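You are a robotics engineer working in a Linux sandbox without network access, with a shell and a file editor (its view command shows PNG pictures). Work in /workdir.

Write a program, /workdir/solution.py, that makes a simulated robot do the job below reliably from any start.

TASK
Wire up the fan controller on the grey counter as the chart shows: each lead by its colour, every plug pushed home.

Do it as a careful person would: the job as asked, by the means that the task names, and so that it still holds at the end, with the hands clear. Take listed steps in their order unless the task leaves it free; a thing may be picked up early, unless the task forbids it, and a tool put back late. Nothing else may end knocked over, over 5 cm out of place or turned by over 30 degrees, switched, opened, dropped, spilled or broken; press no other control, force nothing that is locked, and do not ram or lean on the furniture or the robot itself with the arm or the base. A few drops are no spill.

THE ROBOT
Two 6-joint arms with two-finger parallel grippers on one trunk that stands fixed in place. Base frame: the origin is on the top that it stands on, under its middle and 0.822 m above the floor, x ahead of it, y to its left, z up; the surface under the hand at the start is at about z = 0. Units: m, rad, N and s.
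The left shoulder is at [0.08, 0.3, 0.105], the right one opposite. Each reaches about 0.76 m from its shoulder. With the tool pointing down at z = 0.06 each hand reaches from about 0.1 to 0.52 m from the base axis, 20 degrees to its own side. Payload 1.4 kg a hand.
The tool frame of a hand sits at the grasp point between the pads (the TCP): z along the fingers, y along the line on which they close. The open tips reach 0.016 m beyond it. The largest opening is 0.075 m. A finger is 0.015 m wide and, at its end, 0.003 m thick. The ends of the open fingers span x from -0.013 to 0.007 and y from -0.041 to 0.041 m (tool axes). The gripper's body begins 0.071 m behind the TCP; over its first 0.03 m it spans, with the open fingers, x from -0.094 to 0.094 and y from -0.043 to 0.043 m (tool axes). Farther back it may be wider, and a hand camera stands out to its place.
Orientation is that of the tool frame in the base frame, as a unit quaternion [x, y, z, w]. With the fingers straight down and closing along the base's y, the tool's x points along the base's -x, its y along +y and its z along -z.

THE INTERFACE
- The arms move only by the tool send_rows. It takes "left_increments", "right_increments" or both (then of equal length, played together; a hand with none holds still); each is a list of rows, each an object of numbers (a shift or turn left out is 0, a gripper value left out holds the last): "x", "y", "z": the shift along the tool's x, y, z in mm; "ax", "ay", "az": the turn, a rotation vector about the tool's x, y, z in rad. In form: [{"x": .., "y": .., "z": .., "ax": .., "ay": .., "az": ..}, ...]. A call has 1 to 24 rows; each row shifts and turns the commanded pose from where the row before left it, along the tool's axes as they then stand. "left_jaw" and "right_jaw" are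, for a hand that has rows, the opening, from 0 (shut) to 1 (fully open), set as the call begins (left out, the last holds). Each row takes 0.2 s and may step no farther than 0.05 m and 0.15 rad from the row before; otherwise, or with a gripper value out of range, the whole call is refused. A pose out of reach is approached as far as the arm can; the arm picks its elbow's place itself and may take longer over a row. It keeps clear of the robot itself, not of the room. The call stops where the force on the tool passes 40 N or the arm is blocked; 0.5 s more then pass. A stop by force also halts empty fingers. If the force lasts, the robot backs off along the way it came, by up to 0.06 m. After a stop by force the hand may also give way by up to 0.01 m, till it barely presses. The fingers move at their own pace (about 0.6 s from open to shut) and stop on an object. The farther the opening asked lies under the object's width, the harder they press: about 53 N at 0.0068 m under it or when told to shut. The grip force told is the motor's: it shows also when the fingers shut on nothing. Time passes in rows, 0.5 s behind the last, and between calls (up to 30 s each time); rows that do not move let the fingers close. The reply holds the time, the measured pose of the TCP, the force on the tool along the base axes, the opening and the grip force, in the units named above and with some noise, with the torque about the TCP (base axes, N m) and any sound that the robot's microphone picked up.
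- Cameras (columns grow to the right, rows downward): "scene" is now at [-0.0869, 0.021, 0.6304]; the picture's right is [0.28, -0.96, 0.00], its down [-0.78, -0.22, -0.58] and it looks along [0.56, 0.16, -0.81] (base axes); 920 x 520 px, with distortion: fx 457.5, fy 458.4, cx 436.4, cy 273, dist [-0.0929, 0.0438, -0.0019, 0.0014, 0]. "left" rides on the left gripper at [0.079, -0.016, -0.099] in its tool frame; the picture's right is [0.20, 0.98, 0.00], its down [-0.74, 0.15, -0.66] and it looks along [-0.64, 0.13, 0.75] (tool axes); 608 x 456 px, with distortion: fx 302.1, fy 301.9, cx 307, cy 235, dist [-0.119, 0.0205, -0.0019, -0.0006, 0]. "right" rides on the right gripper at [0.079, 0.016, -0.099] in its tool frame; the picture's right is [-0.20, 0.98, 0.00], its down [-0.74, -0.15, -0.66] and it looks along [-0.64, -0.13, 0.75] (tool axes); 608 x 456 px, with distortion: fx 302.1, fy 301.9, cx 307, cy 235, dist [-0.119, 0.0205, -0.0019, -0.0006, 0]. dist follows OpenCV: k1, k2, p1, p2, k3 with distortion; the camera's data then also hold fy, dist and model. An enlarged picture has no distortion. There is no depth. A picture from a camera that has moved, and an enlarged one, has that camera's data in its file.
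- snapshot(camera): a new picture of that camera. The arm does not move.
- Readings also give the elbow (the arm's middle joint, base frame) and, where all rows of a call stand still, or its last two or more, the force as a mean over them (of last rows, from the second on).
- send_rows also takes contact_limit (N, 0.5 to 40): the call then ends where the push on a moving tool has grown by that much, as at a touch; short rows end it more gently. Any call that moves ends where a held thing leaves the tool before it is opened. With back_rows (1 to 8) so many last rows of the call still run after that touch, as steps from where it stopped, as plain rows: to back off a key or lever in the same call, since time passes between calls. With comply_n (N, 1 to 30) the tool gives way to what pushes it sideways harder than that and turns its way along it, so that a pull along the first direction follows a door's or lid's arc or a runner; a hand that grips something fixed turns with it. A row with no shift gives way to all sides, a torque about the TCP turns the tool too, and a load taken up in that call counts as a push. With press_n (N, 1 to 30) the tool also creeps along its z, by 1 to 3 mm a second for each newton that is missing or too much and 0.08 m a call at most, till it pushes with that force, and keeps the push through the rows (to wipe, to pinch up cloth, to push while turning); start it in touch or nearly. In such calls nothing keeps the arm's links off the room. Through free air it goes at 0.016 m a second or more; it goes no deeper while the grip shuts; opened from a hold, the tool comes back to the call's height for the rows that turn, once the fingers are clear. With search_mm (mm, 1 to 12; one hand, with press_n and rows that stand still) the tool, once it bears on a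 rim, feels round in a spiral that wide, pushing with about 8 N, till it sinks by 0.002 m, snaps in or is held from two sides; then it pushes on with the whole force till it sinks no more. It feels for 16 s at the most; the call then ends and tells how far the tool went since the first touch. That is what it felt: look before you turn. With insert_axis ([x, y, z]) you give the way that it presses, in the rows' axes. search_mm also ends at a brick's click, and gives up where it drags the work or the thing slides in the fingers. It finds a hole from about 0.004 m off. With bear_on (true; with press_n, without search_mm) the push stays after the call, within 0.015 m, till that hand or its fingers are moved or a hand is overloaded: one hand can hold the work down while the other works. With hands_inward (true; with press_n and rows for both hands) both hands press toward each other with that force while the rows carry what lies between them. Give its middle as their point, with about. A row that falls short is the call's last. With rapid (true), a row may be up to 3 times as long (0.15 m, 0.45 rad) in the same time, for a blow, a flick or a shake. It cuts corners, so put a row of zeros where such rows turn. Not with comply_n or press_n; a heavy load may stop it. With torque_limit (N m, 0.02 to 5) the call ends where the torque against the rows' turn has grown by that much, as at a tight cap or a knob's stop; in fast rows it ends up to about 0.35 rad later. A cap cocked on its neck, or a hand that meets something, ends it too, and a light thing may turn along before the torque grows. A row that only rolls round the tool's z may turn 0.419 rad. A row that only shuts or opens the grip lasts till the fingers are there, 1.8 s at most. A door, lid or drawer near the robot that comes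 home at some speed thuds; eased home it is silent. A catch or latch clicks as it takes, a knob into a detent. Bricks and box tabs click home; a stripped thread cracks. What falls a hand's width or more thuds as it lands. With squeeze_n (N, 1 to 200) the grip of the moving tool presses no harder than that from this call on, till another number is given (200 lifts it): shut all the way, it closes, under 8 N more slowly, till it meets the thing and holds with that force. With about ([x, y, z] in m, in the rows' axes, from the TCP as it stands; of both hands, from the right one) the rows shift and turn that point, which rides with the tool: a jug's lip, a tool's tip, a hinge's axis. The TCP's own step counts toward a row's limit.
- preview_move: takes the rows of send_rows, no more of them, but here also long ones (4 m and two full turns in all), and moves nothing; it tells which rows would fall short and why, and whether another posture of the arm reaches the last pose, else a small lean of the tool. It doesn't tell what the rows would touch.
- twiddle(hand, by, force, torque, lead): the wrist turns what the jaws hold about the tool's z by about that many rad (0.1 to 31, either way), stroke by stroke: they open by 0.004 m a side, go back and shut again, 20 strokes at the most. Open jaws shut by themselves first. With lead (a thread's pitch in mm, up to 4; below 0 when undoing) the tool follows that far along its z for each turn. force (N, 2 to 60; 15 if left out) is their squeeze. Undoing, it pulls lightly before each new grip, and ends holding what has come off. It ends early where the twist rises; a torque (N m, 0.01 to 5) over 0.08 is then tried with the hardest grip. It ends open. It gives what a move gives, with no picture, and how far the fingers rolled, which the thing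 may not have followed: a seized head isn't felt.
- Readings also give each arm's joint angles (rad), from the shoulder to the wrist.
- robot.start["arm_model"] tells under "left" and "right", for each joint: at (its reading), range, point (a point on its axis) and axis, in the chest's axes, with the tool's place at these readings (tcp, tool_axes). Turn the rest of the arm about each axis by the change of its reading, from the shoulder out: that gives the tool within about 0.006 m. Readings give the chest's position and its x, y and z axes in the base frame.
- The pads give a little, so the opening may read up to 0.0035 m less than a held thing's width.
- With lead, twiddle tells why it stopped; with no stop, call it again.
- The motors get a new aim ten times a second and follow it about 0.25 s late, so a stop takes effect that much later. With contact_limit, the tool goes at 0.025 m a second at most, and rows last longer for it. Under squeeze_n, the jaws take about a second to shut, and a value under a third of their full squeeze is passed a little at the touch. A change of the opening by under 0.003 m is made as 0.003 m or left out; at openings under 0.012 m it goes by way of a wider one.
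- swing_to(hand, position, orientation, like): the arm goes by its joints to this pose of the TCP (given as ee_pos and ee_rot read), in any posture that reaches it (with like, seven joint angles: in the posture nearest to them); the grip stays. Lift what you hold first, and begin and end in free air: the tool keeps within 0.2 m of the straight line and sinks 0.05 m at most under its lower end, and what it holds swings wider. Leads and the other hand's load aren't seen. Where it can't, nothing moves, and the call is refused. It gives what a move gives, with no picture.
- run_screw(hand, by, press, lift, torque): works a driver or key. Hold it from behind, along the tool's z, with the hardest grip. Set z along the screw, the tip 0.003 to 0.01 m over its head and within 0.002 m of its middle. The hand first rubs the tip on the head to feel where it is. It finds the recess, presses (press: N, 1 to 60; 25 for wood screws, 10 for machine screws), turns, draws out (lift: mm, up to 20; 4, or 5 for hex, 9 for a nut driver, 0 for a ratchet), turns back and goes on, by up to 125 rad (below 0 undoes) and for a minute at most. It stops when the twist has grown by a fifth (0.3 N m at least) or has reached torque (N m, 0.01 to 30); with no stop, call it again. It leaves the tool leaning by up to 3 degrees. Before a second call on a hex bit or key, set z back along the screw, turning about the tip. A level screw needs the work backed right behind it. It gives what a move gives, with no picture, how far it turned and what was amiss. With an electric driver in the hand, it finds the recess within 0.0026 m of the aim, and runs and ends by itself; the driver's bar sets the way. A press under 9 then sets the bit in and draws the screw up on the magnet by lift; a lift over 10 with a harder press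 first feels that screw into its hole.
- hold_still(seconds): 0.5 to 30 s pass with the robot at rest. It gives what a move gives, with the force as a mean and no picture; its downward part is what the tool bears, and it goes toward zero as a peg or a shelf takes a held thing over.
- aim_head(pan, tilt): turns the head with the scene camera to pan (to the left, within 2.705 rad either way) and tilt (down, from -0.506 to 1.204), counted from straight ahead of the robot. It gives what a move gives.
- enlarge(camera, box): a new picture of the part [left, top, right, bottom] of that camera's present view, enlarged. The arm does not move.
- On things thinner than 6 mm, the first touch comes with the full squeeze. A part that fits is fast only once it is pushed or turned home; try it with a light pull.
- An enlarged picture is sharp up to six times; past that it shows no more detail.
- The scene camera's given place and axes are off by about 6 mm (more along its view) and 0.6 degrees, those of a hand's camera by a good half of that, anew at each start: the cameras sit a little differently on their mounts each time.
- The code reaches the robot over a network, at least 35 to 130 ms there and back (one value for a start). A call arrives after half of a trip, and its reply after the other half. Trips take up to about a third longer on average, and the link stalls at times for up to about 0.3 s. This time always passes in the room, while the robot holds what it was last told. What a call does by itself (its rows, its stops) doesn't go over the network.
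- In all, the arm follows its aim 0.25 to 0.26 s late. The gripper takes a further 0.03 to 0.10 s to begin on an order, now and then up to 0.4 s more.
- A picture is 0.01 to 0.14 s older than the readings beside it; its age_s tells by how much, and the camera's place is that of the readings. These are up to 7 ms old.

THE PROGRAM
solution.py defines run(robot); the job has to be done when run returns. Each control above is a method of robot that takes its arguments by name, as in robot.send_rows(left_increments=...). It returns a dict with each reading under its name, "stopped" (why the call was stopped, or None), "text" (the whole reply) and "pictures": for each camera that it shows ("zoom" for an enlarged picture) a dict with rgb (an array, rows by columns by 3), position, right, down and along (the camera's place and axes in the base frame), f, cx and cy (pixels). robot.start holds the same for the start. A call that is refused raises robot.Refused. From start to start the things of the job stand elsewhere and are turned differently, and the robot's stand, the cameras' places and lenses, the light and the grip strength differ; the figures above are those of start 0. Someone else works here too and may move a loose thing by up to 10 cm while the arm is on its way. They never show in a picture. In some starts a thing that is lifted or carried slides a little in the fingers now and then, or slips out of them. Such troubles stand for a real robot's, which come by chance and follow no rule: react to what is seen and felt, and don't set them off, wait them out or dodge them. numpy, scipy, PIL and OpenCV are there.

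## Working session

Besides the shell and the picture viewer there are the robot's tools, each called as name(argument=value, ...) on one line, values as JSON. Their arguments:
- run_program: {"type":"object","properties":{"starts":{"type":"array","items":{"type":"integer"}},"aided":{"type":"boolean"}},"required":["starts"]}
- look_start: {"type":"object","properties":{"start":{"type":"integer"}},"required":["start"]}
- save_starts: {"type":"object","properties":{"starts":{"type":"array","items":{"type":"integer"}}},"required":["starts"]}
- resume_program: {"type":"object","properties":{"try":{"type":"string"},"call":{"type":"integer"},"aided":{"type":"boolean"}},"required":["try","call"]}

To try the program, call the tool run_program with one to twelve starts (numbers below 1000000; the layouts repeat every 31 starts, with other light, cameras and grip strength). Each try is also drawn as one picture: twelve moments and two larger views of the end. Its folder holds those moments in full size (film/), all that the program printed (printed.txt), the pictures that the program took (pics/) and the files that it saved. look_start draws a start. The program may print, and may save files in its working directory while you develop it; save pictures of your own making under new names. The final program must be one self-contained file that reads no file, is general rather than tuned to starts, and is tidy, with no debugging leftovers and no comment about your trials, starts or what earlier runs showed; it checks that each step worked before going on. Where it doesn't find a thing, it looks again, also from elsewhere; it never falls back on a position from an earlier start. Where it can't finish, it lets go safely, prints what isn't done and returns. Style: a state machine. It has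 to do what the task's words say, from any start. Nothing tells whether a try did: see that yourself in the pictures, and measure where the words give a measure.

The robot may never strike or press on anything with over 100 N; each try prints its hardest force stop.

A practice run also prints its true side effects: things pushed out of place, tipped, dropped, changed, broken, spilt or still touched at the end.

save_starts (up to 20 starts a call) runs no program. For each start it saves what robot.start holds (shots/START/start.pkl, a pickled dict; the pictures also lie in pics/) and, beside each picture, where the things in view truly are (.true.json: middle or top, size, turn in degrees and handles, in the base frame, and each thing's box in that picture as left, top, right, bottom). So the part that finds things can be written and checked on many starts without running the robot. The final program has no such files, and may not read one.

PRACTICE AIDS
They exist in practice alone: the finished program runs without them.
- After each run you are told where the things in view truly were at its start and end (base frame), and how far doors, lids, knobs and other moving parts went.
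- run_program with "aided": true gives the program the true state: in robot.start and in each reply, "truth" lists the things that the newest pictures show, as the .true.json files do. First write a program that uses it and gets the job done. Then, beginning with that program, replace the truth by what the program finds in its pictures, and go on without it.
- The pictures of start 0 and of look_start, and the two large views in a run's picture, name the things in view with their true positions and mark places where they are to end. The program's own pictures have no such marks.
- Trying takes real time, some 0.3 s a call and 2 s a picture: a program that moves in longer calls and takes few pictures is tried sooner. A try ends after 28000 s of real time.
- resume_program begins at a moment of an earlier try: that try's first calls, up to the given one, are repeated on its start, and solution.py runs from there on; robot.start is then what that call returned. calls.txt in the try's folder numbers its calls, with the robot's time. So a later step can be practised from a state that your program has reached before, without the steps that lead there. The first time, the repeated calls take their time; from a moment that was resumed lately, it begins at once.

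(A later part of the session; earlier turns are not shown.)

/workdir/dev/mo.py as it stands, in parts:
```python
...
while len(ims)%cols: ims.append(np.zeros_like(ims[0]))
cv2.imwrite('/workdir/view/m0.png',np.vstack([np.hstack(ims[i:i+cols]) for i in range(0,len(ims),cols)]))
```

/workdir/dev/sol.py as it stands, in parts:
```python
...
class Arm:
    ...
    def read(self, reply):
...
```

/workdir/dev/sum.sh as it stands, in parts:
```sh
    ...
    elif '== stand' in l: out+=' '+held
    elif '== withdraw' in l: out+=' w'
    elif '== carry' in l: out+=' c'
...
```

```bash
cd /workdir && python - <<'E'
import glob,cv2,numpy as np,re
ims=[]
for s,a,b in ((215,800,1150),(205,720,1020),(193,0,0)):
    L=open(f'/workdir/runs/069_start{s}/log.txt').read().split('\n')
    ns=[int(l.split()[0]) for l in L if '== withdraw' in l or '== enter' in l]
    if s==193: ns=[int(l.split()[0]) for l in L if ('== withdraw' in l or '== enter' in l) and 'green controller' in l]
    else: ns=[n for n in ns if a<=n<=b]
    fs=sorted(glob.glob(f'/workdir/runs/069_start{s}/dbg/*_held.jpg'))
    for n in ns[:2]+ns[4:8]:
        f=[f for f in fs if int(f[-13:-9])<=n][-1]; im=cv2.imread(f); h,w=im.shape[:2]
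        im=cv2.resize(im[int(h*.15):int(h*.85),int(w*.25):int(w*.75)],(300,315),interpolation=cv2.INTER_AREA); cv2.putText(im,f'{s} {n}',(4,18),0,0.6,(255,255,0),2); ims.append(im)
cols=6; ims+=[np.zeros_like(ims[0])]*(-len(ims)%cols)
cv2.imwrite('/workdir/view/m0.png',np.vstack([np.hstack(ims[i:i+cols]) for i in range(0,len(ims),cols)]))
E
```

```text
(no output)
```

View /workdir/view/m0.png

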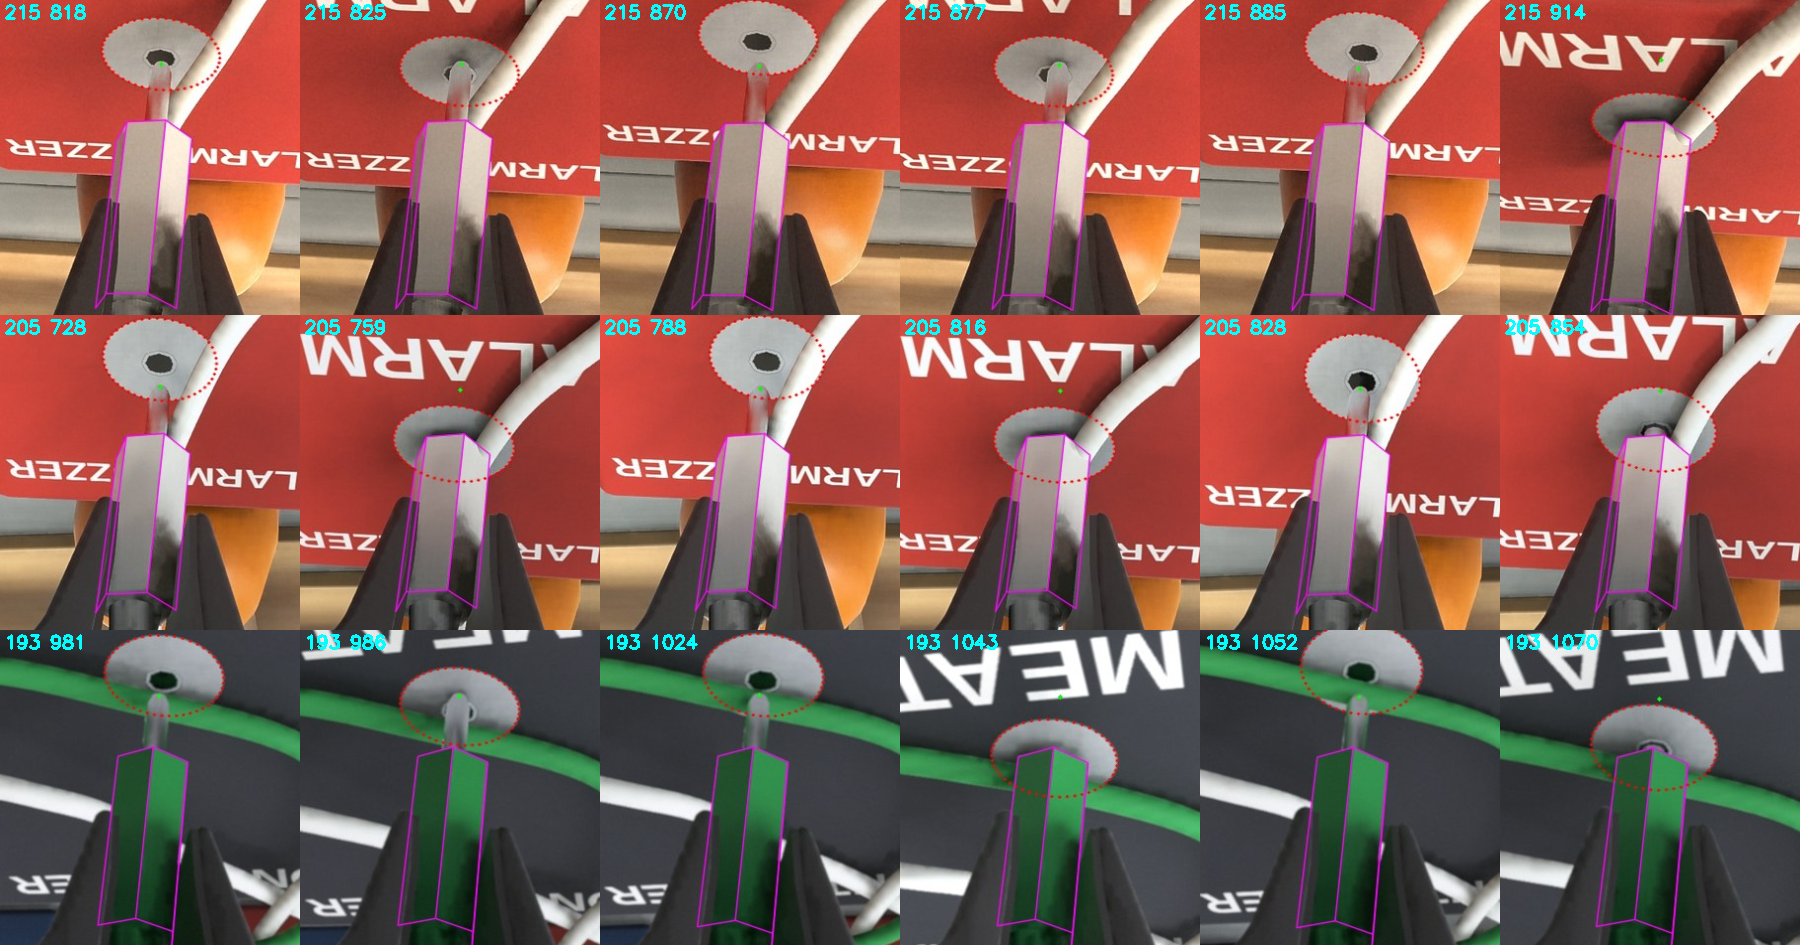

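```bash
cd /workdir; wc -l dev/parts/*.py; cat dev/parts/50_job.py
```

```text
   120 dev/parts/00_head.py
   102 dev/parts/10_kin.py
   466 dev/parts/20_vision.py
   222 dev/parts/30_arm.py
   224 dev/parts/40_world.py
   814 dev/parts/50_job.py
  1948 total


# --------------------------------------------------------------------------- the job

class Held:
    """A plug in the fingers (tool frame)."""

    def __init__(self, colour, pose, score):
        self.pose, self.score, self.angle = pose, score, pose[3]
        (self.front,), (self.axis,) = held_pose(pose[None])
        self.tip = self.front + PIN_LENGTH[colour] * self.axis
        self.pivot = self.front - (BODY - 0.002) * self.axis
        self.length = norm(self.tip - self.pivot)

    def standoff(self, lean):
        """How far the pivot is from a wall that the plug leans on, by its tip or by its front."""
        return max(self.length * np.sin(lean) + 0.0018, norm(self.front - self.pivot) * np.sin(lean) + CORNER_RADIUS)


@dataclass
class Plan:
    """How a plug is to be taken, and where to lay it down if it cannot go straight to its socket."""
    cost: float
    plug: Plug
    grip: Grip
    rest: Plug = None


def wall_dip(angle):
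    """How far a plug's tip goes under a wall's edge: the less, the more easily it rides over if the arm overshoots."""
    return 0.012 + 0.014 * ramp(angle, 1.05, 1.3)


class Job:
    """The state machine: each state is a method that returns the next one."""

    def __init__(self, robot):
        self.robot = robot
        self.arms = {hand: Arm(robot, hand) for hand in SIDE}
        self.counter = Counter(robot)
        self.attempts, self.hoistings = dict.fromkeys(PIN_LENGTH, 0), dict.fromkeys(PIN_LENGTH, 0)
        self.colour = self.socket = self.other_end = None
        self.planner = self.plan = self.arm = self.held = self.fixture = None
        self.ring = self.ring_radius = self.level = self.stroke = None
        self.seating, self.plugs, self.tries = {}, [], []
        self.clearings = 4
        self.turnings = self.stalls = self.approaches = self.jams = self.sweeps = 0

    def run(self):
        state, setbacks = self.prepare, 0
        while state and setbacks < 150:
            try:
                state = state()
            except (Setback, self.robot.Refused) as trouble:
                print(f"{self.colour} lead, {self.socket}: {trouble}")
                state, setbacks = self.recover, setbacks + 1
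        missing = [socket for socket in SOCKETS if socket not in self.counter.seated]
        print("Not done: no plug is home in " + ", ".join(missing) if missing else "All twelve plugs are home.")

    # ---- moving about

    def travel(self, place, axes, **options):
        """Takes the working arm to a pose, clear of everything that stands on the way."""
        arm = self.arm
        way = self.counter.route(arm.hand, arm.posture, arm.solve(place, axes), self.held.tip if self.held else PINCH)
        if not arm.follow(way[1:] if arm.parked else way, **options) and (arm.stopped or norm(arm.place - place) > 0.02):
            raise Setback("the arm was stopped on its way")

    def park(self, arm):
        """Takes an arm out of the scene camera's sight; where it falls short, it first backs toward its own side."""
        for count in range(3):
            if arm.parked:
                return
            if count and not arm.stopped:
                arm.shift(np.array([0, 0.04 * SIDE[arm.hand], 0.01]))
            if arm.follow([at_height(arm.hand, arm.posture, max(arm.place[2], 0.24)), PARK[arm.hand]], step=0.045):
                arm.align(PARK[arm.hand])
                arm.parked = True

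    def use(self, arm):
        """Makes this the working arm, with the other one out of its way."""
        for other in self.arms.values():
            if other is not arm:
                self.park(other)
        self.arm = arm

    def hover(self, part, grip, height):
        """Takes the open hand to that height over a plug or cable that it has seen; returns where it will take it."""
        arm, (place, axes) = self.arm, part.grasp(grip)
        above, axes = arm.told[0] + (place - arm.place) * [1, 1, 0], axes @ arm.axes.T @ arm.told[1]
        way = [(above, axes), (above + (place[2] + height - arm.place[2]) * UP, axes)]
        if not arm.play(way, 0.012, rest=1, opening=PICK_OPENING, contact_limit=HOME_FORCE) and not arm.stopped:
            raise Setback("the hand cannot get to the lead")
        return place

    # ---- planning

    def awkwardness(self, plug, grip):
        """What it costs to work at a plug with this grip; infinite where the hand cannot get there."""
        place, axes = plug.grasp(grip)
        for shift in (-0.05 * axes[:, 2], 0.04 * UP, 0):
            if (joints := inverse(grip.hand, place + shift, axes, 0.07)) is None:
                return np.inf
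        room = self.counter.clearance(place, axes)
        if room < -0.008:
            return np.inf
        other = "left" if grip.hand == "right" else "right"
        passing = norm(link_points(other, PARK[other]) - (place - axes @ HAND), axis=1).min()
        cramped = (1.2 * ramp(room, 0.008, -0.002) + 70 * max(-room, 0) + 0.8 * ramp(joints[2], 2.45, 2.65)
                   + 2 * ramp(passing, 0.17, 0.13))
        hidden = plug.centre[2] < 0.03 and self.counter.sight_margin(place + axes @ self.arms[grip.hand].lens.origin,
                                                                     plug.centre + 0.008 * plug.axis) < 0
        return cramped + hidden + 2.4 * abs(grip.roll) + self.counter.intrusion(place, axes)

    def insertions(self, hand, tilts, margin):
        """Cost, heading and tilt of the ways for this arm to work at the present socket, the best first."""
        socket, options = self.counter.socket(self.socket), []
        home = bearing(shoulder(hand) - socket)
        for turn, tilt in product(np.linspace(-0.8, 0.8, 9), tilts):
            axes = tool_axes(home + turn, -tilt)
            place = socket + REACH * UP - axes @ PINCH
            room = min(self.counter.clearance(place + 0.01 * UP, axes), 0.02)
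            if room > margin / 2 and inverse(hand, place + 0.02 * UP - margin * direction(home), axes, 0.1) is not None:
                intrusion = self.counter.intrusion(place, axes, self.socket)
                options.append((0.01 * abs(turn) + 0.06 * tilt + 0.06 * intrusion - room, home + turn, tilt))
        return sorted(options)

    def least_angle(self, hand):
        """The least angle between fingers and plug with which this arm can work at the present socket."""
        return min(tilt for _, _, tilt in self.insertions(hand, INSERT_TILTS, 0.012))

    def wall(self, hand, angle):
        """The best case wall for standing up a plug held at that angle: a point of its edge, the way in, two tool tilts."""
        counter, options = self.counter, []
        socket, least = counter.socket(self.socket), np.clip(self.least_angle(hand) + 0.14, 0.35, 0.66)
        for (edge, normal), last, skew in product(counter.walls(), np.arange(least, 0.7, 0.1)[:3], (0, 0.3, -0.3)):
            inward, first = direction(bearing(normal) + skew), max(min(angle - EASY_LEAN, STEEPEST_TILT), last)
            drop, out = 0.036 * np.cos(angle - first), 0.036 * np.sin(angle - first)  # from the pivot to the pin's tip
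            height = drop - wall_dip(angle)
            poses = [(edge + up * UP - back * inward - axes @ PIVOT, axes) for up, back, tilt in (
                (0.06, 0.02, first), (drop, 0.006, first), (height, 0.024 + out, first),
                (height, 0.025, first), (0.036 - wall_dip(angle) + WALL_SLIDE, 0.006, last - LAST_LEAN))
                for axes in [tool_axes(bearing(inward), -tilt)]]
            tether = norm(edge - counter.socket(self.other_end)) if self.other_end in counter.seated else 0
            if tether > TETHER or angle - first > GREATEST_LEAN or any(inverse(hand, *pose, 0.08) is None for pose in poses):
                continue
            room = min(counter.clearance(place + 0.004 * UP, axes, 0.012) for place, axes in poses)
            if room > 0.004:
                detour = norm(edge - self.arms[hand].place) + 2 * norm(edge - socket) + 2 * norm(edge - shoulder(hand))
                risk = (2 * abs(skew) + 0.3 * ramp(tether, TETHER - 0.07, TETHER) + ramp(room, 0.011, 0.004)
                        + counter.intrusion(*poses[3]) + 0.5 * counter.intrusion(*poses[3], self.socket))
                options.append((detour + risk + 1.5 * last, edge, inward, first, last))
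        return min(options, key=lambda option: option[0])[1:] if options else None

    def seating_grips(self):
        """The cost of each hand and angle of grip from which a plug can be brought into the present socket."""
        grips, socket = {}, self.counter.socket(self.socket)
        for hand in SIDE:
            if ways := self.insertions(hand, INSERT_TILTS, 0.012):
                crossing = ramp(self.counter.arch_distance(np.linspace(socket, shoulder(hand), 30)).min(), 0.045, 0.035)
                grips |= {(hand, angle): 5 * ways[0][0] + crossing + 0.3 * angle
                          for angle in PICK_ANGLES if self.wall(hand, angle)}
        least = min((cost for (_, angle), cost in grips.items() if angle > np.pi / 2 - PICK_TILT), default=0)
        return {grip: 0.31 + cost - least for grip, cost in grips.items() if cost < least + 0.24}

    def seating_picks(self, plug, rolls):
        """Cost and grip of the ways to take a plug from which it can be seated."""
        return [(cost, Grip(hand, tilt, roll)) for (hand, angle), cost in self.seating.items() for roll in rolls
                if abs(tilt := np.pi / 2 - plug.dip - angle) < PICK_TILT]

    def spots(self):
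        """Places on the open counter that the present lead can reach, and a measure of the clutter there."""
        counter = self.counter
        grid = lattice(np.arange(0.10, 0.50, 0.025), np.arange(-0.35, 0.58, 0.025), [0.006])
        blocks = np.vstack([CASES, TABS, BACKDROP])
        free = (block_distance(counter.to_panel(grid), blocks) > 0.035) & (block_distance(grid, ROBOT_FEET) > 0.04)
        free &= counter.in_sight(grid)
        if self.other_end in counter.seated:
            free &= norm(grid - counter.socket(self.other_end), axis=1) < TETHER - 0.08
        return grid[free], counter.clutter([colour for colour in PIN_LENGTH if colour != self.colour])

    def resting_poses(self, plug):
        """Cost and pose of the ways for a plug to lie, the cheapest first, and how far its cable will turn it back."""
        spots, clutter = self.spots()
        trailing = spots - plug.centre + 0.14 * direction(plug.heading)
        haul = norm(spots - plug.centre, axis=1) + 0.25 * ramp(norm(trailing, axis=1), 0.13, 0.03)
        haul += sum(0.15 * ramp(norm(spots - centre, axis=1), 0.09, 0.03) for centre, _ in self.tries)
        for other in self.plugs[:2]:
            if norm(other.centre - plug.centre) > 0.02:
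                haul += 0.3 * ramp(norm(spots - other.centre, axis=1), 0.12, 0.05)
                haul += 0.2 * ramp(norm(spots - other.centre + 0.07 * other.axis, axis=1), 0.07, 0.03)
        options = []
        for heading in np.radians(np.arange(0, 360, 15)):
            axis, strains = direction(heading), wrap(bearing(trailing.T) - heading)
            crowding = np.max([ramp(clutter(spots + along * axis), 0.02, 0.008)
                               for along in (0.02, 0, -0.02, -0.04)], axis=0)
            costs = haul + 0.08 * abs(strains) + 0.03 * abs(wrap(heading - plug.heading)) + 0.15 * crowding
            options += [(cost, Plug(spot, axis), 0.8 * strain) for cost, spot, strain in zip(costs, spots, strains)]
        return sorted(options, key=lambda option: option[0])

    def ready(self, plug):
        """Whether a hand can easily take a plug that lies like this and seat it."""
        return any(self.awkwardness(plug, grip) < 0.05 for _, grip in self.seating_picks(plug, [0])[::-1])

    def lay_plan(self, plug, grip, poses, cable=None):
        """The cheapest way to lay a plug, taken itself or by its cable, where it can be taken for seating; else None."""
        for share in (1, 0.6, 0):
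            for cost, rest, spring in poses:
                turns = np.linspace(min(share * spring, 0) - 0.3, max(share * spring, 0) + 0.3, 4)
                goal = cable.carried(plug, rest) if cable else rest
                if self.awkwardness(goal, replace(grip, roll=0)) < 0.05 and all(
                        self.ready(Plug(rest.centre, direction(rest.heading + turn))) for turn in turns):
                    return Plan(1.3 - 0.5 * share + cost, cable or plug, grip, goal)
        return None

    def effort(self, part, grip):
        """The cost of taking a plug or a piece of cable with this grip; what has failed at its place costs more."""
        return self.awkwardness(part, grip) + sum(
            0.15 + 0.25 * (grip.hand == other.hand and grip.flipped == other.flipped) + 0.3 * (grip == other)
            for centre, other in self.tries if norm(centre - part.centre) < 0.015)

    def lay_plans(self, plug, poses):
        """The best way for each hand, either way round, to take a plug and lay it in one of these poses."""
        found = []
        for hand, flipped in product(SIDE, (False, True)):
            effort, grip = min(((self.effort(plug, grip := Grip(hand, tilt, roll, flipped)), grip)
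                                for tilt in LAY_TILTS for roll in PICK_ROLLS), key=lambda option: option[0])
            if effort < np.inf and (plan := self.lay_plan(plug, grip, poses)):
                found.append(replace(plan, cost=plan.cost + effort))
        return found

    def plans(self, plug):
        """Ways to get this plug into a hand that can seat it."""
        found = [Plan(cost + self.effort(plug, grip), plug, grip) for cost, grip in self.seating_picks(plug, PICK_ROLLS)]
        if all(plan.cost > 0.9 for plan in found):
            found += self.lay_plans(plug, self.resting_poses(plug))
        if all(plan.cost > 1.7 for plan in found):
            found += self.tug_plans(plug)
        haul = 1.5 * norm(plug.centre - self.counter.socket(self.socket))
        return [replace(plan, cost=plan.cost + haul) for plan in found if plan.cost < np.inf]

    def twin(self, plug):
        """The other plug of a lead that is loose at both ends."""
        return max(self.plugs[:2], key=lambda other: norm(other.centre - plug.centre))

    def leaves_well(self, plug):
        """Whether a lead's other plug will stay where it can be taken, while this one goes to the present socket."""
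        other = self.twin(plug)
        far = self.socket.startswith("controller") and norm(other.centre - self.counter.socket(self.socket)) > 0.22
        clinging = self.planner == self.spread_plans
        return self.counter.in_the_open(other) and (far and not clinging or norm(other.centre - plug.centre) > 0.11)

    def spread_plans(self, plug):
        """Ways to open a lead out: one plug is laid well away from the other, which can then go to the present socket."""
< truncated lines 263-537 >
...              return state
            self.tries.append(first_try)
        if norm(shift) > 0.018 and self.awkwardness(found, grip) == np.inf:
            raise Setback("the plug is not where the hand can take it")
        for height, width in ((0.022, 220), (0.012, 200), (0.012, 200), (0.012, 200)):
            if plug.score < 0.63:
                raise Setback("the plug is not where it was")
            place = self.hover(plug, grip, height)
            if height < 0.02:
                arm.lower(place - 0.004 * UP)
            seen = self.sight_plug(plug, width, (0.012, 0.3, 0.003), (0.025, 0.6, 0.008))
            plug = seen if seen.score > 0.6 or height > 0.02 else plug
            if height < 0.02:
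                error = plug.grasp(grip)[0] - arm.place
                if error[2] > -0.0035 and abs(error @ plug.axis) < 0.0035 and norm(error[:2]) < 0.006:
                    break
                if -0.013 < error[2] < -0.0035:
                    arm.grip(2 * PICK_OPENING)  # wipes aside what lies under a finger
                arm.shift(0.014 * UP)
        else:
            raise Setback("the fingers do not get down round the plug")
        arm.grip(0, squeeze_n=FIRM_GRIP)
        if not arm.holds_plug():
            raise Setback("the fingers missed the plug")
        if norm(offset := plug.centre - planned.centre) < 0.03:
            arm.offsets.append((planned.centre, offset))
        arm.rise(0.04)
        if self.plan.rest:
            return self.lay_down
        self.sight_held(np.array([REACH - 0.001, -0.004, 0, np.pi / 2 - grip.tilt - plug.dip, 0, 0]), DOUBT_TAKEN)
        return self.stand

    def tug(self):
        """Takes the lead by its cable."""
        arm, planned, grip = self.arm, self.plan.plug, self.plan.grip
        cable = Cable(arm.own_place(planned.centre), planned.axis)
        place, axes = cable.grasp(grip)
        self.travel(place - 0.05 * axes[:, 2], axes, opening=PICK_OPENING)
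        for height, reach in ((0.022, 0.03), (0.012, 0.012)):
            view = arm.look_at(cable.centre, 300)
            mask = view.colour_map(self.colour, arm.grey * np.median(view.rgb) / arm.grey.mean())
            if pieces := [(centre, axis) for centre, axis in find_cable(view, mask, cable.centre, reach)
                          if abs(axis @ cable.axis) > 0.8]:
                centre, axis = min(pieces, key=lambda piece: norm(piece[0] - cable.centre))
                cable = Cable(centre + (cable.centre - centre) @ axis * axis, axis * np.sign(axis @ cable.axis))
            place = self.hover(cable, grip, height)
        arm.lower(place - 0.004 * UP)
        arm.grip(0, squeeze_n=CABLE_GRIP)
        if not 0.0008 < arm.opening < 0.0045:
            raise Setback("the fingers missed the cable, or took another with it")
        arm.rise(0.04)
        return self.hoist if self.planner == self.hoist_plans else self.lay_down

    def hoist(self):
        """Lifts the lead by its middle till other leads have slid off its ends, and lays it out again on top of them."""
        arm, cable = self.arm, self.plan.plug
        start, (place, axes) = arm.posture, arm.told
        up = (LEAD_LENGTH - 0.02 - self.shorter_end(cable)) * UP
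        out = 0.9 * (np.mean([plug.centre for plug in self.plugs[:2]], axis=0) - cable.centre)
        forth = self.plan.rest.centre - cable.centre
        for goals in ([place + rise * up for rise in (0.33, 0.67, 1)],
                      [place + forth + across * out + rise * up
                       for across, rise in ((0.5, 1), (1, 1), (0.9, 0.7), (0.55, 0.5), (0.2, 0.27))]):
            postures = [inverse(arm.hand, goal, axes, 0.05) for goal in goals]
            postures = [moved(arm.hand, start, goal) if joints is None else joints for goal, joints in zip(goals, postures)]
            arm.follow([joints for joints in postures if joints is not None], step=0.015, rest=4)
        return self.lay_down

    def lay_down(self):
        """Puts the plug where a hand can take it for seating."""
        arm, plan = self.arm, self.plan
        place, axes = plan.rest.grasp(replace(plan.grip, roll=0))
        place = arm.own_place(place)
        self.travel(place + 0.04 * UP, axes)
        arm.lower(place)
        arm.grip(PICK_OPENING)
        arm.rise(0.05)
        return self.survey

    def stand(self):
        """Unless the plug stands upright enough in the fingers, feels for a case's top with it and dips it by the wall."""
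        arm, held = self.arm, self.held
        if not (0.010 < held.pose[0] < 0.0295 and abs(held.pose[1] + 0.003) < 0.009):
            raise Setback("the plug sits badly in the fingers")
        self.fixture = self.wall(arm.hand, held.angle)
        if held.angle < min((self.fixture[3] if self.fixture else np.inf) + 0.2 + 0.05 * self.turnings, STEEPEST_TILT + 0.04):
            return self.carry
        self.turnings += 1
        if self.turnings > 5 or not self.fixture or held.pivot[0] < -0.0085 - 0.001 * (self.turnings - 1):
            raise Setback("the plug cannot be stood up in the fingers")
        edge, inward, tilt, _ = self.fixture
        axes, spot = tool_axes(bearing(inward), -tilt), arm.own_place(edge) + 0.014 * inward
        self.travel(spot + 0.035 * UP - axes @ held.tip, axes)
        arm.steer(held.tip, spot + 0.014 * UP, step=0.008)
        touched = not arm.lower(arm.place - 0.03 * UP)
        place, axes = arm.place, arm.axes
        arm.shift(0.012 * UP, rest=1)
        self.sight_held(held.pose, DOUBT_TAKEN)  # the touch turns it a little
        held = self.held
        if touched:
            spot[2] = (place + axes @ held.tip)[2] + 0.001
        arm.steer(held.tip, spot + 0.008 * UP - 0.034 * inward, step=0.008)
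        spot[2] -= wall_dip(held.angle) + 0.004 * max(self.turnings - 2, 0)
        arm.steer(held.tip, spot - 0.034 * inward, step=0.006)
        self.fixture = spot[2], *self.fixture[1:]
        return self.swing

    def swing(self):
        """Leads the hand over the plug's tip in a light grip, so that the wall swings the plug upright."""
        arm, held = self.arm, self.held
        level, inward, first, last = self.fixture
        for count in range(8):
            before = arm.where(held.tip)
            arm.shift(0.007 * inward + np.clip(level - before[2], -0.003, 0.003) * UP,
                      step=0.004, rest=1)
            if count and (arm.where(held.tip) - before) @ inward < 0.003:
                break
        start, lean = arm.where(held.pivot), np.arcsin(arm.axes @ held.axis @ inward)
        wall = start + held.standoff(lean) * inward + (level - start[2]) * UP
        arm.shift(-0.005 * inward, step=0.004)
        arm.grip(0, squeeze_n=LIGHT_GRIP)
        goal = (last if held.angle - last < GREATEST_SWING else held.angle - PART_SWING) - 0.07 * self.stalls
        tilt = min(goal - LAST_LEAN, first)
        for done, part in pairwise([0, 0.3, 0.55, 0.75, 0.9, 1] + [1] * self.stalls):
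            turn = Rotation.from_rotvec((part - done) * (first - tilt) * np.cross(inward, UP)).as_matrix()
            left = lean + part * (goal - tilt - lean)
            height = held.length * np.cos(left) + WALL_SLIDE * min(0.2 + part, 1)
            arm.steer(held.pivot, wall - held.standoff(left) * inward + height * UP, turn, 0.003)
            if not arm.holds_plug():
                break
        arm.grip(0, squeeze_n=FIRM_GRIP)
        arm.shift(-0.012 * inward)
        arm.rise(0.035)
        self.sight_held(held.pose + [0.002, -0.002, 0, goal + 0.05 - held.angle, 0, 0], DOUBT_TAKEN)
        self.stalls += held.angle - self.held.angle < 0.14
        return self.stand

    def carry(self):
        """Brings the plug over its socket."""
        arm, socket = self.arm, self.counter.socket(self.socket)
        self.ring, self.ring_radius, self.level = arm.own_place(socket), RING_RADIUS, np.eye(3)
        self.jams = 0
        ways = self.insertions(arm.hand, [self.held.angle], 0)
        if not ways:
            raise Setback("the socket is out of reach with this grip")
        for aside, turn in ((0, 0), (0.016, 0), (-0.016, 0), (0, 0.5), (0, -0.5)):
            heading = min((heading for _, heading, _ in ways), key=lambda heading: abs(heading - ways[0][1] - turn))
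            axes = tool_axes(heading, -self.held.angle)
            self.travel(self.ring + 0.04 * UP + aside * axes[:, 1] - axes @ self.held.tip, axes)
            arm.settle(-0.012 * UP)
            if self.sight_socket(RING_SOUGHT, 330):
                break
        else:
            raise Setback("the socket is not seen under the plug")
        self.sight_held(self.held.pose, DOUBT_TAKEN / 2)
        arm.offsets.append((socket, self.ring - socket))
        return self.aim

    def aim(self):
        """Brings the pin's tip over the hole and sets the plug straight; corrections shrink where the arm overshoots."""
        arm, gain, last, resting = self.arm, 1.0, np.zeros(3), self.arm.force[2]
        self.approaches += 1
        if self.approaches > 10:
            raise Setback("the plug does not go in")
        for count in range(8):
            if self.held.angle > STEEPEST_TILT + 0.1:
                return self.stand
            if self.held.angle < INSERT_TILTS[0] - 0.15:
                raise Setback("the plug has folded in the fingers")
            straight = self.lean < 0.025 + 0.004 * count
            if count and straight and self.miss < 0.0007 + 0.0001 * count and -0.007 < self.depth < -0.001:
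                break
            turn = np.eye(3) if straight else turn_between(self.axes @ self.held.axis, self.way_in)
            error = self.to_hole + (0.004 if self.depth > -0.018 else 0.008) * UP
            if error @ last < -0.3 * (last @ last):
                gain = max(0.6 * gain, 0.4)
            swing = (np.eye(3) - turn) @ self.axes @ self.held.tip
            arm.settle(gain * error + swing, turn)
            if arm.force[2] - resting > ENTRY_FORCE:
                arm.shift(0.012 * UP, step=0.004, rest=1)
                self.sight_held(self.held.pose, DOUBT_TAKEN)
                return self.carry
            if not self.sight_socket(RING_KNOWN if count or self.approaches > 1 else RING_NEARED):
                return self.carry
            last = error
        return self.enter

    def enter(self):
        """Lowers the pin into the hole; one that rests on the rim looks sunk too, but sinks no deeper under a push."""
        stroke = self.stroke = Stroke(self.arm, self.held.tip, -self.depth)
        stroke.advance(5, TOUCH_FORCE)
        seen = self.sight_socket(RING_KNOWN)
        before, aside = self.sunk
        if not seen or before > -0.001 and aside < 0.0013:
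            stroke.advance(4, max(ENTRY_FORCE, stroke.force + 3))
            seen &= self.sight_socket(RING_KNOWN)
            sunk, aside = self.sunk
            if not seen or stroke.snapped or aside < 0.0015 and sunk > np.clip(before + 0.001, 0.002, 0.005):
                return self.push
        if stroke.touched and self.lean < 0.1:
            self.gauge_ring()
        return self.withdraw

    def push(self):
        """Pushes the plug home: till it has snapped in, or its body is down on the ring, and it stands firm."""
        stroke = self.stroke
        for _ in range(6):
            firm = stroke.advance(3, GREATEST_FORCE)
            if firm and (stroke.snapped or self.sight_socket(RING_KNOWN)
                         and self.sunk[0] > PIN_LENGTH[self.colour] - 0.0008 and self.sunk[1] < 0.001):
                return self.confirm
            if firm or not stroke.snapped and self.sight_socket(RING_KNOWN) and self.lean > 0.14:
                break
        self.jams += 1
        return self.withdraw

    def confirm(self):
        """Takes the load off the plug; one that springs back out has a cable caught under it."""
        self.stroke.ease()
        self.ring, before = self.arm.place + self.axes @ self.held.front, self.held
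        seen = self.sight_socket(RING_KNOWN) and self.held is not before and self.held.score > before.score - 0.2
        if seen and self.sunk[0] < PIN_LENGTH[self.colour] - 0.0011 and self.sweeps < 3:
            return self.sweep
        self.counter.seated[self.socket] = self.colour
        return self.release

    def sweep(self):
        """Pulls the plug out again and pushes the cables away from the socket with its pin, farther each time."""
        arm, start, axes = self.arm, self.stroke.start, self.stroke.axes
        self.sweeps += 1
        arm.play([(start + 0.008 * UP, axes)], 0.003, rest=1)
        for turn in np.radians([180, 0, 90, -90]):
            way = direction(bearing(axes[:, 0]) + turn)
            reach = max(reach for reach in np.arange(0, 0.021 + 0.015 * self.sweeps, 0.005) if not reach
                        or self.counter.clearance(start + reach * way + 0.006 * UP, axes, 0.012) > 0.008)
            if reach > 0.015:
                arm.play([(start + 0.005 * way - 0.001 * UP, axes), (start + reach * way - 0.003 * UP, axes)], 0.005)
                arm.play([(start + 0.004 * UP, axes)], 0.01)
        arm.play([(start + 0.025 * UP, axes)], 0.01)
        self.sight_held(self.held.pose, DOUBT_TAKEN)
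        return self.carry

    def withdraw(self):
        """Lifts the pin off the socket; after a jam, high enough for a fresh look at the whole plug."""
        arm, stroke = self.arm, self.stroke
        jammed = self.sunk[0] > 0.004 or self.lean > 0.1
        for rise in (0.014, 0.024) if jammed else (0.001, 0.008, 0.014):
            arm.play([(stroke.start + rise * UP, stroke.axes)], 0.003, rest=2)
            if self.sight_socket(*(RING_SOUGHT, 280) if jammed else (RING_KNOWN,)) and self.depth < -0.002:
                break
        if jammed:
            self.sight_held(self.held.pose, DOUBT_TAKEN)
        return self.aim

    def release(self):
        arm = self.arm
        self.tries.clear()
        arm.grip(PICK_OPENING)
        arm.shift(-0.08 * arm.axes[:, 2], step=0.01, contact_limit=5)
        return self.survey

    def recover(self):
        """Lifts the hand clear; a plug that it still holds goes back on the open counter."""
        arm, plan = self.arm, self.plan
        if not arm or arm.parked:
            return self.survey
        if arm.holds_plug() and not plan.rest:
            arm.grip(0, squeeze_n=FIRM_GRIP)
            arm.rise(0.04, 0.005)
            here = Plug(arm.place * [1, 1, 0], direction(bearing(arm.axes[:, 0])))
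            self.plan = self.lay_plan(here, Grip(arm.hand, 0.55), self.resting_poses(here))
            if self.plan:
                return self.lay_down
        arm.grip(PICK_OPENING, squeeze_n=FIRM_GRIP)
        arm.rise(0.04)
        return self.survey

    def finish(self):
        """Leaves both hands open and clear of the work."""
        for arm in self.arms.values():
            self.park(arm)
        return None


def run(robot):
    Job(robot).run()
```

```bash
cd /workdir; sed -n 262,540p dev/parts/50_job.py
```

```text
    def clearing_plans(self, plug):
        """Ways for the right hand to lay a plug in the open on its own side."""
        poses = [(cost, rest) for cost, rest, _ in self.resting_poses(plug)
                 if np.all(self.counter.to_panel(rest.centre)[:2] < [-0.085, -0.22])]
        for cost, rest in poses:
            grips = [Grip("right", tilt, 0, flipped) for tilt, flipped in product(LAY_TILTS, (False, True))]
            if plans := [Plan(cost + effort, plug, grip, rest) for grip in grips
                         if self.awkwardness(rest, grip) < 0.05 and (effort := self.effort(plug, grip)) < np.inf]:
                return plans
        return []

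    def tug_plans(self, plug):
        """Ways to draw a plug into the open by its cable; an unseen one is taken to be far from the seated end."""
        counter, options = self.counter, []
        clutter = counter.clutter([colour for colour in PIN_LENGTH if colour != self.colour])
        for cable in counter.cable(self.colour):
            behind = (plug.centre - cable.centre) @ plug.axis if plug else 1
            away = (norm(cable.centre - plug.centre + 0.03 * plug.axis) if plug
                    else max(0.3 - norm(cable.centre - counter.socket(self.other_end)), 0) / 2)
            if behind > 0.026 and away < 0.13:
                cost = 7 * away + 0.5 * ramp(clutter(cable.centre[None])[0], 0.02, 0.008)
                options += [(cost + self.effort(cable, grip := Grip(hand, tilt, 0, flipped)), cable, grip)
                            for hand, tilt, flipped in product(SIDE, LAY_TILTS[:3], (False, True))]
        for effort, cable, grip in sorted(options, key=lambda option: option[0])[:4]:
            poses = [pose for pose in self.resting_poses(plug or cable) if norm(pose[1].centre - (plug or cable).centre) > 0.07]
            if effort < np.inf and (plan := self.lay_plan(plug or cable, grip, poses, cable)):
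                return [replace(plan, cost=plan.cost + effort + 0.5)]
        return []

    def hoist_plans(self, plug):
        """Ways to take the lead by the middle of its cable, clear of the other leads; it comes down clear of the cases."""
        counter = self.counter
        clutter = counter.clutter([colour for colour in PIN_LENGTH if colour != self.colour])
        middles = [(15 * (0.23 - length) + 2 * ramp(clutter(cable.centre[None])[0], 0.025, 0.005), cable)
                   for cable in counter.cable(self.colour) if 0.11 < (length := self.shorter_end(cable)) < 0.26]
        forth = max(counter.to_panel(plug.centre)[0] - 0.07, 0) * counter.axes[:, 0]
        return [Plan(cost + effort + self.awkwardness(rest, grip), cable, grip, rest)
                for cost, cable in middles for rest in [Cable(cable.centre - forth, cable.axis)]
                for hand, tilt, flipped in product(SIDE, LAY_TILTS, (False, True))
                if (effort := self.effort(cable, grip := Grip(hand, tilt, 0, flipped)) + abs(tilt)) < np.inf]

    def shorter_end(self, cable):
        """How far a piece of the lead's cable is from its nearer plug."""
        return min(norm(cable.centre - plug.centre) for plug in self.plugs[:2])

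    def lookout(self, point):
        """The arm and posture whose camera looks at this point from near and along the rows, high over the leads."""
        options = []
        for arm, turn, tilt, back, aside in product(self.arms.values(), np.linspace(-1.8, 1.8, 9), np.linspace(-0.6, 0.9, 5),
                                                    np.arange(-0.1, 0.4, 0.05), np.linspace(-0.12, 0.12, 5)):
            place = point + [-back, aside, LOOKOUT_HEIGHT]
            axes = tool_axes(bearing(shoulder(arm.hand) - place) + turn, tilt)
            if (joints := inverse(arm.hand, place, axes, 0.05)) is not None:
                sight = point - place - axes @ arm.lens.origin
                off_middle = norm(arm.lens.axes @ axes.T @ unit(sight) - [0, -0.15, 1])
                crowding = ramp(self.counter.clearance(place, axes), 0.04, 0.02) + ramp(joints[2], 2.3, 2.6)
                options.append((norm(sight[:2]) + abs(sight[0]) + max(off_middle, 0.2) + crowding, arm, joints))
        return min(options, key=lambda option: option[0])[1:]

    def find_plugs(self):
        """The loose plugs of the present lead in the scene picture."""
        counter = self.counter
        self.plugs = counter.loose_plugs(self.colour, counter.view, counter.colour_map(self.colour), counter.grey)
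        return self.plugs

    def tries_at(self, plug):
        """How often a plug was tried for at this place."""
        return sum(norm(centre - plug.centre) < 0.015 for centre, _ in self.tries)

    def choose(self, planner, plugs):
        """Gets ready for the cheapest plan that the planner has for these plugs; the state that begins it, or None."""
        options = [(plan.cost + (15 * max(0.8 - plug.score, 0) if plug else 0), plan) for plug in plugs for plan in planner(plug)]
        if not options:
            return None
        self.planner, self.plan = planner, min(options, key=lambda option: option[0])[1]
        self.tries.append((self.plan.plug.centre, self.plan.grip))
        self.use(self.arms[self.plan.grip.hand])
        self.held, self.turnings, self.stalls, self.approaches, self.sweeps = None, 0, 0, 0, 0
        return self.tug if isinstance(self.plan.plug, Cable) else self.pick

    # ---- looking with the hand camera

    def sight_plug(self, expected, width, *ranges):
        """The loose plug that is expected; it is sought within these ranges of place, heading and depth in turn."""
        view = self.arm.look_at(expected.centre, width)
        mask, found = view.colour_map(self.colour, self.arm.grey, True), []
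        for reach, turn, depth in ranges:
            found.append(Plug(*fit_loose_plug(view, mask, self.colour, expected.centre, expected.axis, reach, turn, depth)))
            if found[-1].score > 0.82:
                break
        return max(found, key=lambda plug: plug.score)

    def sight_held(self, usual, doubt, width=180):
        """Fits the plug in the fingers in a close picture, which it returns."""
        arm = self.arm
        if not arm.holds_plug():
            raise Setback("the plug has left the fingers")
        view = arm.look(held_pose(usual[None] - [0.004, 0, 0, 0, 0, 0])[0][0], width)
        mask = view.colour_map(self.colour, arm.grey, True)
        fit = fit_held_plug(view, mask, self.colour, usual, doubt)
        if fit[1] < (self.held.score - 0.12 if self.held else 0.8):
            other = fit_held_plug(view, mask, self.colour, usual, DOUBT_SLIPPED)
            fit = other if other[1] > max(fit[1] + 0.12, 0.72) else fit
        if fit[1] > max(0.55, self.held.score - 0.3 if doubt is DOUBT_FIRM else 0):
            self.held = Held(self.colour, *fit)
        elif doubt is not DOUBT_FIRM:
            raise Setback("the plug is not properly in the fingers")
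        return view

    def sight_socket(self, doubt, width=180):
        """Fits the held plug and the socket's ring, whose face also tells the true vertical; False if the ring is hidden."""
        view = self.sight_held(self.held.pose, DOUBT_FIRM, width)
        arm, held = self.arm, self.held
        hidden = np.zeros(view.rgb.shape[:2], np.uint8)
        corners = np.hstack(ridge_points(view, held.front[None], held.axis[None], held.pose[5:], (0, BODY)))[0]
        cv2.fillConvexPoly(hidden, cv2.convexHull(corners.astype(np.int32)), 1)
        view, hidden = arm.in_base(view, self.axes), cv2.dilate(hidden, np.ones((7, 7))) > 0
        fit = fit_ring(view, self.ring, self.ring_radius, doubt, hidden, arm.grey)
        if fit[2] < 0.55 and doubt is not RING_SOUGHT and self.depth < -0.002:
            other = fit_ring(view, self.ring, self.ring_radius, RING_ASTRAY, hidden, arm.grey)
            fit = other if other[2] > max(fit[2] + 0.15, 0.5) else fit
        ring, up, score = fit
        if seen := score > (0.5 if doubt is RING_SOUGHT else 0.3):
            righting = turn_between(up, UP)
            self.ring, self.level = arm.place + righting @ (ring - arm.place), righting @ self.level
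        return seen

    def gauge_ring(self):
        """Corrects the ring's distance from the camera while the pin's tip rests on it."""
        scale = np.clip(1 + self.depth / (self.camera - self.ring)[2], 0.95, 1.05)
        self.ring, self.ring_radius = self.camera + scale * (self.ring - self.camera), scale * self.ring_radius

    @property
    def axes(self):
        """The tool's true axes."""
        return self.level @ self.arm.axes

    @property
    def camera(self):
        return self.arm.place + self.axes @ self.arm.lens.origin

    @property
    def to_hole(self):
        """The way from the pin's tip to the middle of the socket's face."""
        return self.ring - self.arm.place - self.axes @ self.held.tip

    @property
    def depth(self):
        return self.to_hole[2]

    @property
    def miss(self):
        return norm(self.to_hole[:2])

    @property
    def sunk(self):
        """How deep the pin looks to be in the hole and how far beside it, whatever their distances from the camera."""
        axis, sight = self.axes @ self.held.axis, self.ring - self.camera
        along, _, aside = np.linalg.solve(np.column_stack([axis, sight, unit(np.cross(axis, sight))]), self.to_hole)
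        return -along, abs(aside)

    @property
    def way_in(self):
        """Straight down; after a jam a little to and fro in the one direction that the camera judges less well."""
        return unit(0.07 * (0, 0, 1, -1)[self.jams % 4] * direction(bearing(self.axes[:, 0])) - UP)

    @property
    def lean(self):
        """How far the pin points from its way in."""
        return norm(self.axes @ self.held.axis - self.way_in)

    # ---- states

    def prepare(self):
        for arm in self.arms.values():
            arm.calibrate()
            self.park(arm)
        for pan, tilt in ((0.28, 0.98), (0.2, 0.9), (0.36, 1.04)):
            self.counter.aim(pan, tilt)
            if self.counter.find_devices():
                return self.survey
        print("The controller and its devices were not found.")
        return None

    def survey(self):
        """Sees which plugs are in their sockets, chooses the next empty one and finds a plug for it."""
        counter = self.counter
        for arm in self.arms.values():
            self.park(arm)
        counter.photograph()
        if not counter.seated and (state := self.untangle()):
            return state
        if self.clearings:
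            return self.clear_away
        for name in [name for name in counter.seated if counter.looks_empty(name)]:
            print(f"The plug in {name} has come out.")
            del counter.seated[name]
        empty = [(colour, socket, other) for colour, *ends in WIRING for socket, other in (ends, ends[::-1])
                 if socket not in counter.seated and self.attempts[colour] < 20]
        if not empty:
            return self.finish
        self.colour, self.socket, self.other_end = min(empty, key=lambda entry: self.attempts[entry[0]] // 14)
        self.attempts[self.colour] += 1
        self.seating = self.seating_grips()
        plugs = [plug for plug in self.find_plugs() if self.tries_at(plug) < 4]
        if self.other_end not in counter.seated and len(plugs) > 1 and self.attempts[self.colour] < 7:
            if state := self.choose(self.plans, filter(self.leaves_well, plugs[:2])) or self.choose(self.spread_plans, plugs[:2]):
                return state
        return self.choose(self.plans, plugs) or self.search

    def untangle(self):
        """Gets ready to hoist a lead that lies under one that is to be wired after it; else None."""
        colours = [colour for colour, *_ in WIRING]
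        for index, (self.colour, self.socket, self.other_end) in reversed(list(enumerate(WIRING))):
            if self.hoistings[self.colour] < 3 and self.counter.covered(self.colour, colours[index + 1:]):
                if state := self.choose(self.hoist_plans, sorted(self.find_plugs()[:2], key=lambda plug: plug.centre[0])[-1:]):
                    self.hoistings[self.colour] += 1
                    return state
        return None

    def clear_away(self):
        """Takes the plugs that lie behind the controller's right end into the open, before arches hang over them."""
        for self.colour, self.socket, self.other_end in WIRING[2:]:
            for plug in sorted(self.find_plugs()[:2], key=lambda plug: plug.centre[0]):
                x, y, _ = self.counter.to_panel(plug.centre)
                if plug.score > 0.72 and x > 0.04 and -0.32 < y < 0 and (state := self.choose(self.clearing_plans, [plug])):
                    self.clearings -= 1
                    return state
        self.clearings = 0
        self.tries.clear()
        return self.survey

    def search(self):
        """Looks for the plug with the hand cameras, from above and behind the cases; else it is drawn out by its cable."""
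        counter = self.counter
        stations = counter.to_base([(0.11, 0.17, 0), (0.11, 0, 0), (0.11, -0.24, 0), (-0.1, 0.22, 0), (-0.1, -0.15, 0)])
        doubtful = []
        for station in sorted(stations, key=lambda station: norm(station - counter.socket(self.socket))):
            arm, posture = self.lookout(station)
            self.use(arm)
            if not arm.follow([at_height(arm.hand, arm.posture, LOOKOUT_HEIGHT + 0.02), posture]):
                raise Setback("the arm was stopped on its way")
            view = arm.look_round()
            grey = arm.grey * np.median(view.rgb) / arm.grey.mean()
            plugs = [plug for plug in counter.loose_plugs(self.colour, view, view.colour_map(self.colour, grey), grey)
                     if self.tries_at(plug) < 3]
            if state := self.choose(self.plans, [plug for plug in plugs if plug.score > 0.8]):
                return state
            doubtful += plugs
        self.attempts[self.colour] += 1
        if state := self.choose(self.tug_plans, [None]) or self.choose(self.plans, doubtful):
            return state
        raise Setback("no plug is seen where a hand can take it")

    def pick(self):
        """Comes down over the plug in steps, looking each time, and takes it near its rear end."""
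        arm, planned, grip = self.arm, self.plan.plug, self.plan.grip
        expected = Plug(arm.own_place(planned.centre), planned.axis)
        place, axes = expected.grasp(grip)
        self.travel(place - 0.05 * axes[:, 2], axes, opening=PICK_OPENING)
        plug = self.sight_plug(expected, 400, (0.024, 0.6, 0.005), (0.06, np.pi, 0.01))
        shift = plug.centre - expected.centre
        found = Plug(planned.centre + shift * (norm(shift) > 0.018), plug.axis)
        awkward = self.awkwardness(found, grip) > self.awkwardness(planned, grip) + 0.3
        if plug.score > 0.63 and planned.score < 1 and (awkward or plug.axis @ planned.axis < 0.95):
            first_try = self.tries.pop()
            if state := self.choose(self.planner, [found]):
                return state
            self.tries.append(first_try)
        if norm(shift) > 0.018 and self.awkwardness(found, grip) == np.inf:
            raise Setback("the plug is not where the hand can take it")
        for height, width in ((0.022, 220), (0.012, 200), (0.012, 200), (0.012, 200)):
            if plug.score < 0.63:
                raise Setback("the plug is not where it was")
            place = self.hover(plug, grip, height)
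            if height < 0.02:
                arm.lower(place - 0.004 * UP)
            seen = self.sight_plug(plug, width, (0.012, 0.3, 0.003), (0.025, 0.6, 0.008))
            plug = seen if seen.score > 0.6 or height > 0.02 else plug
```

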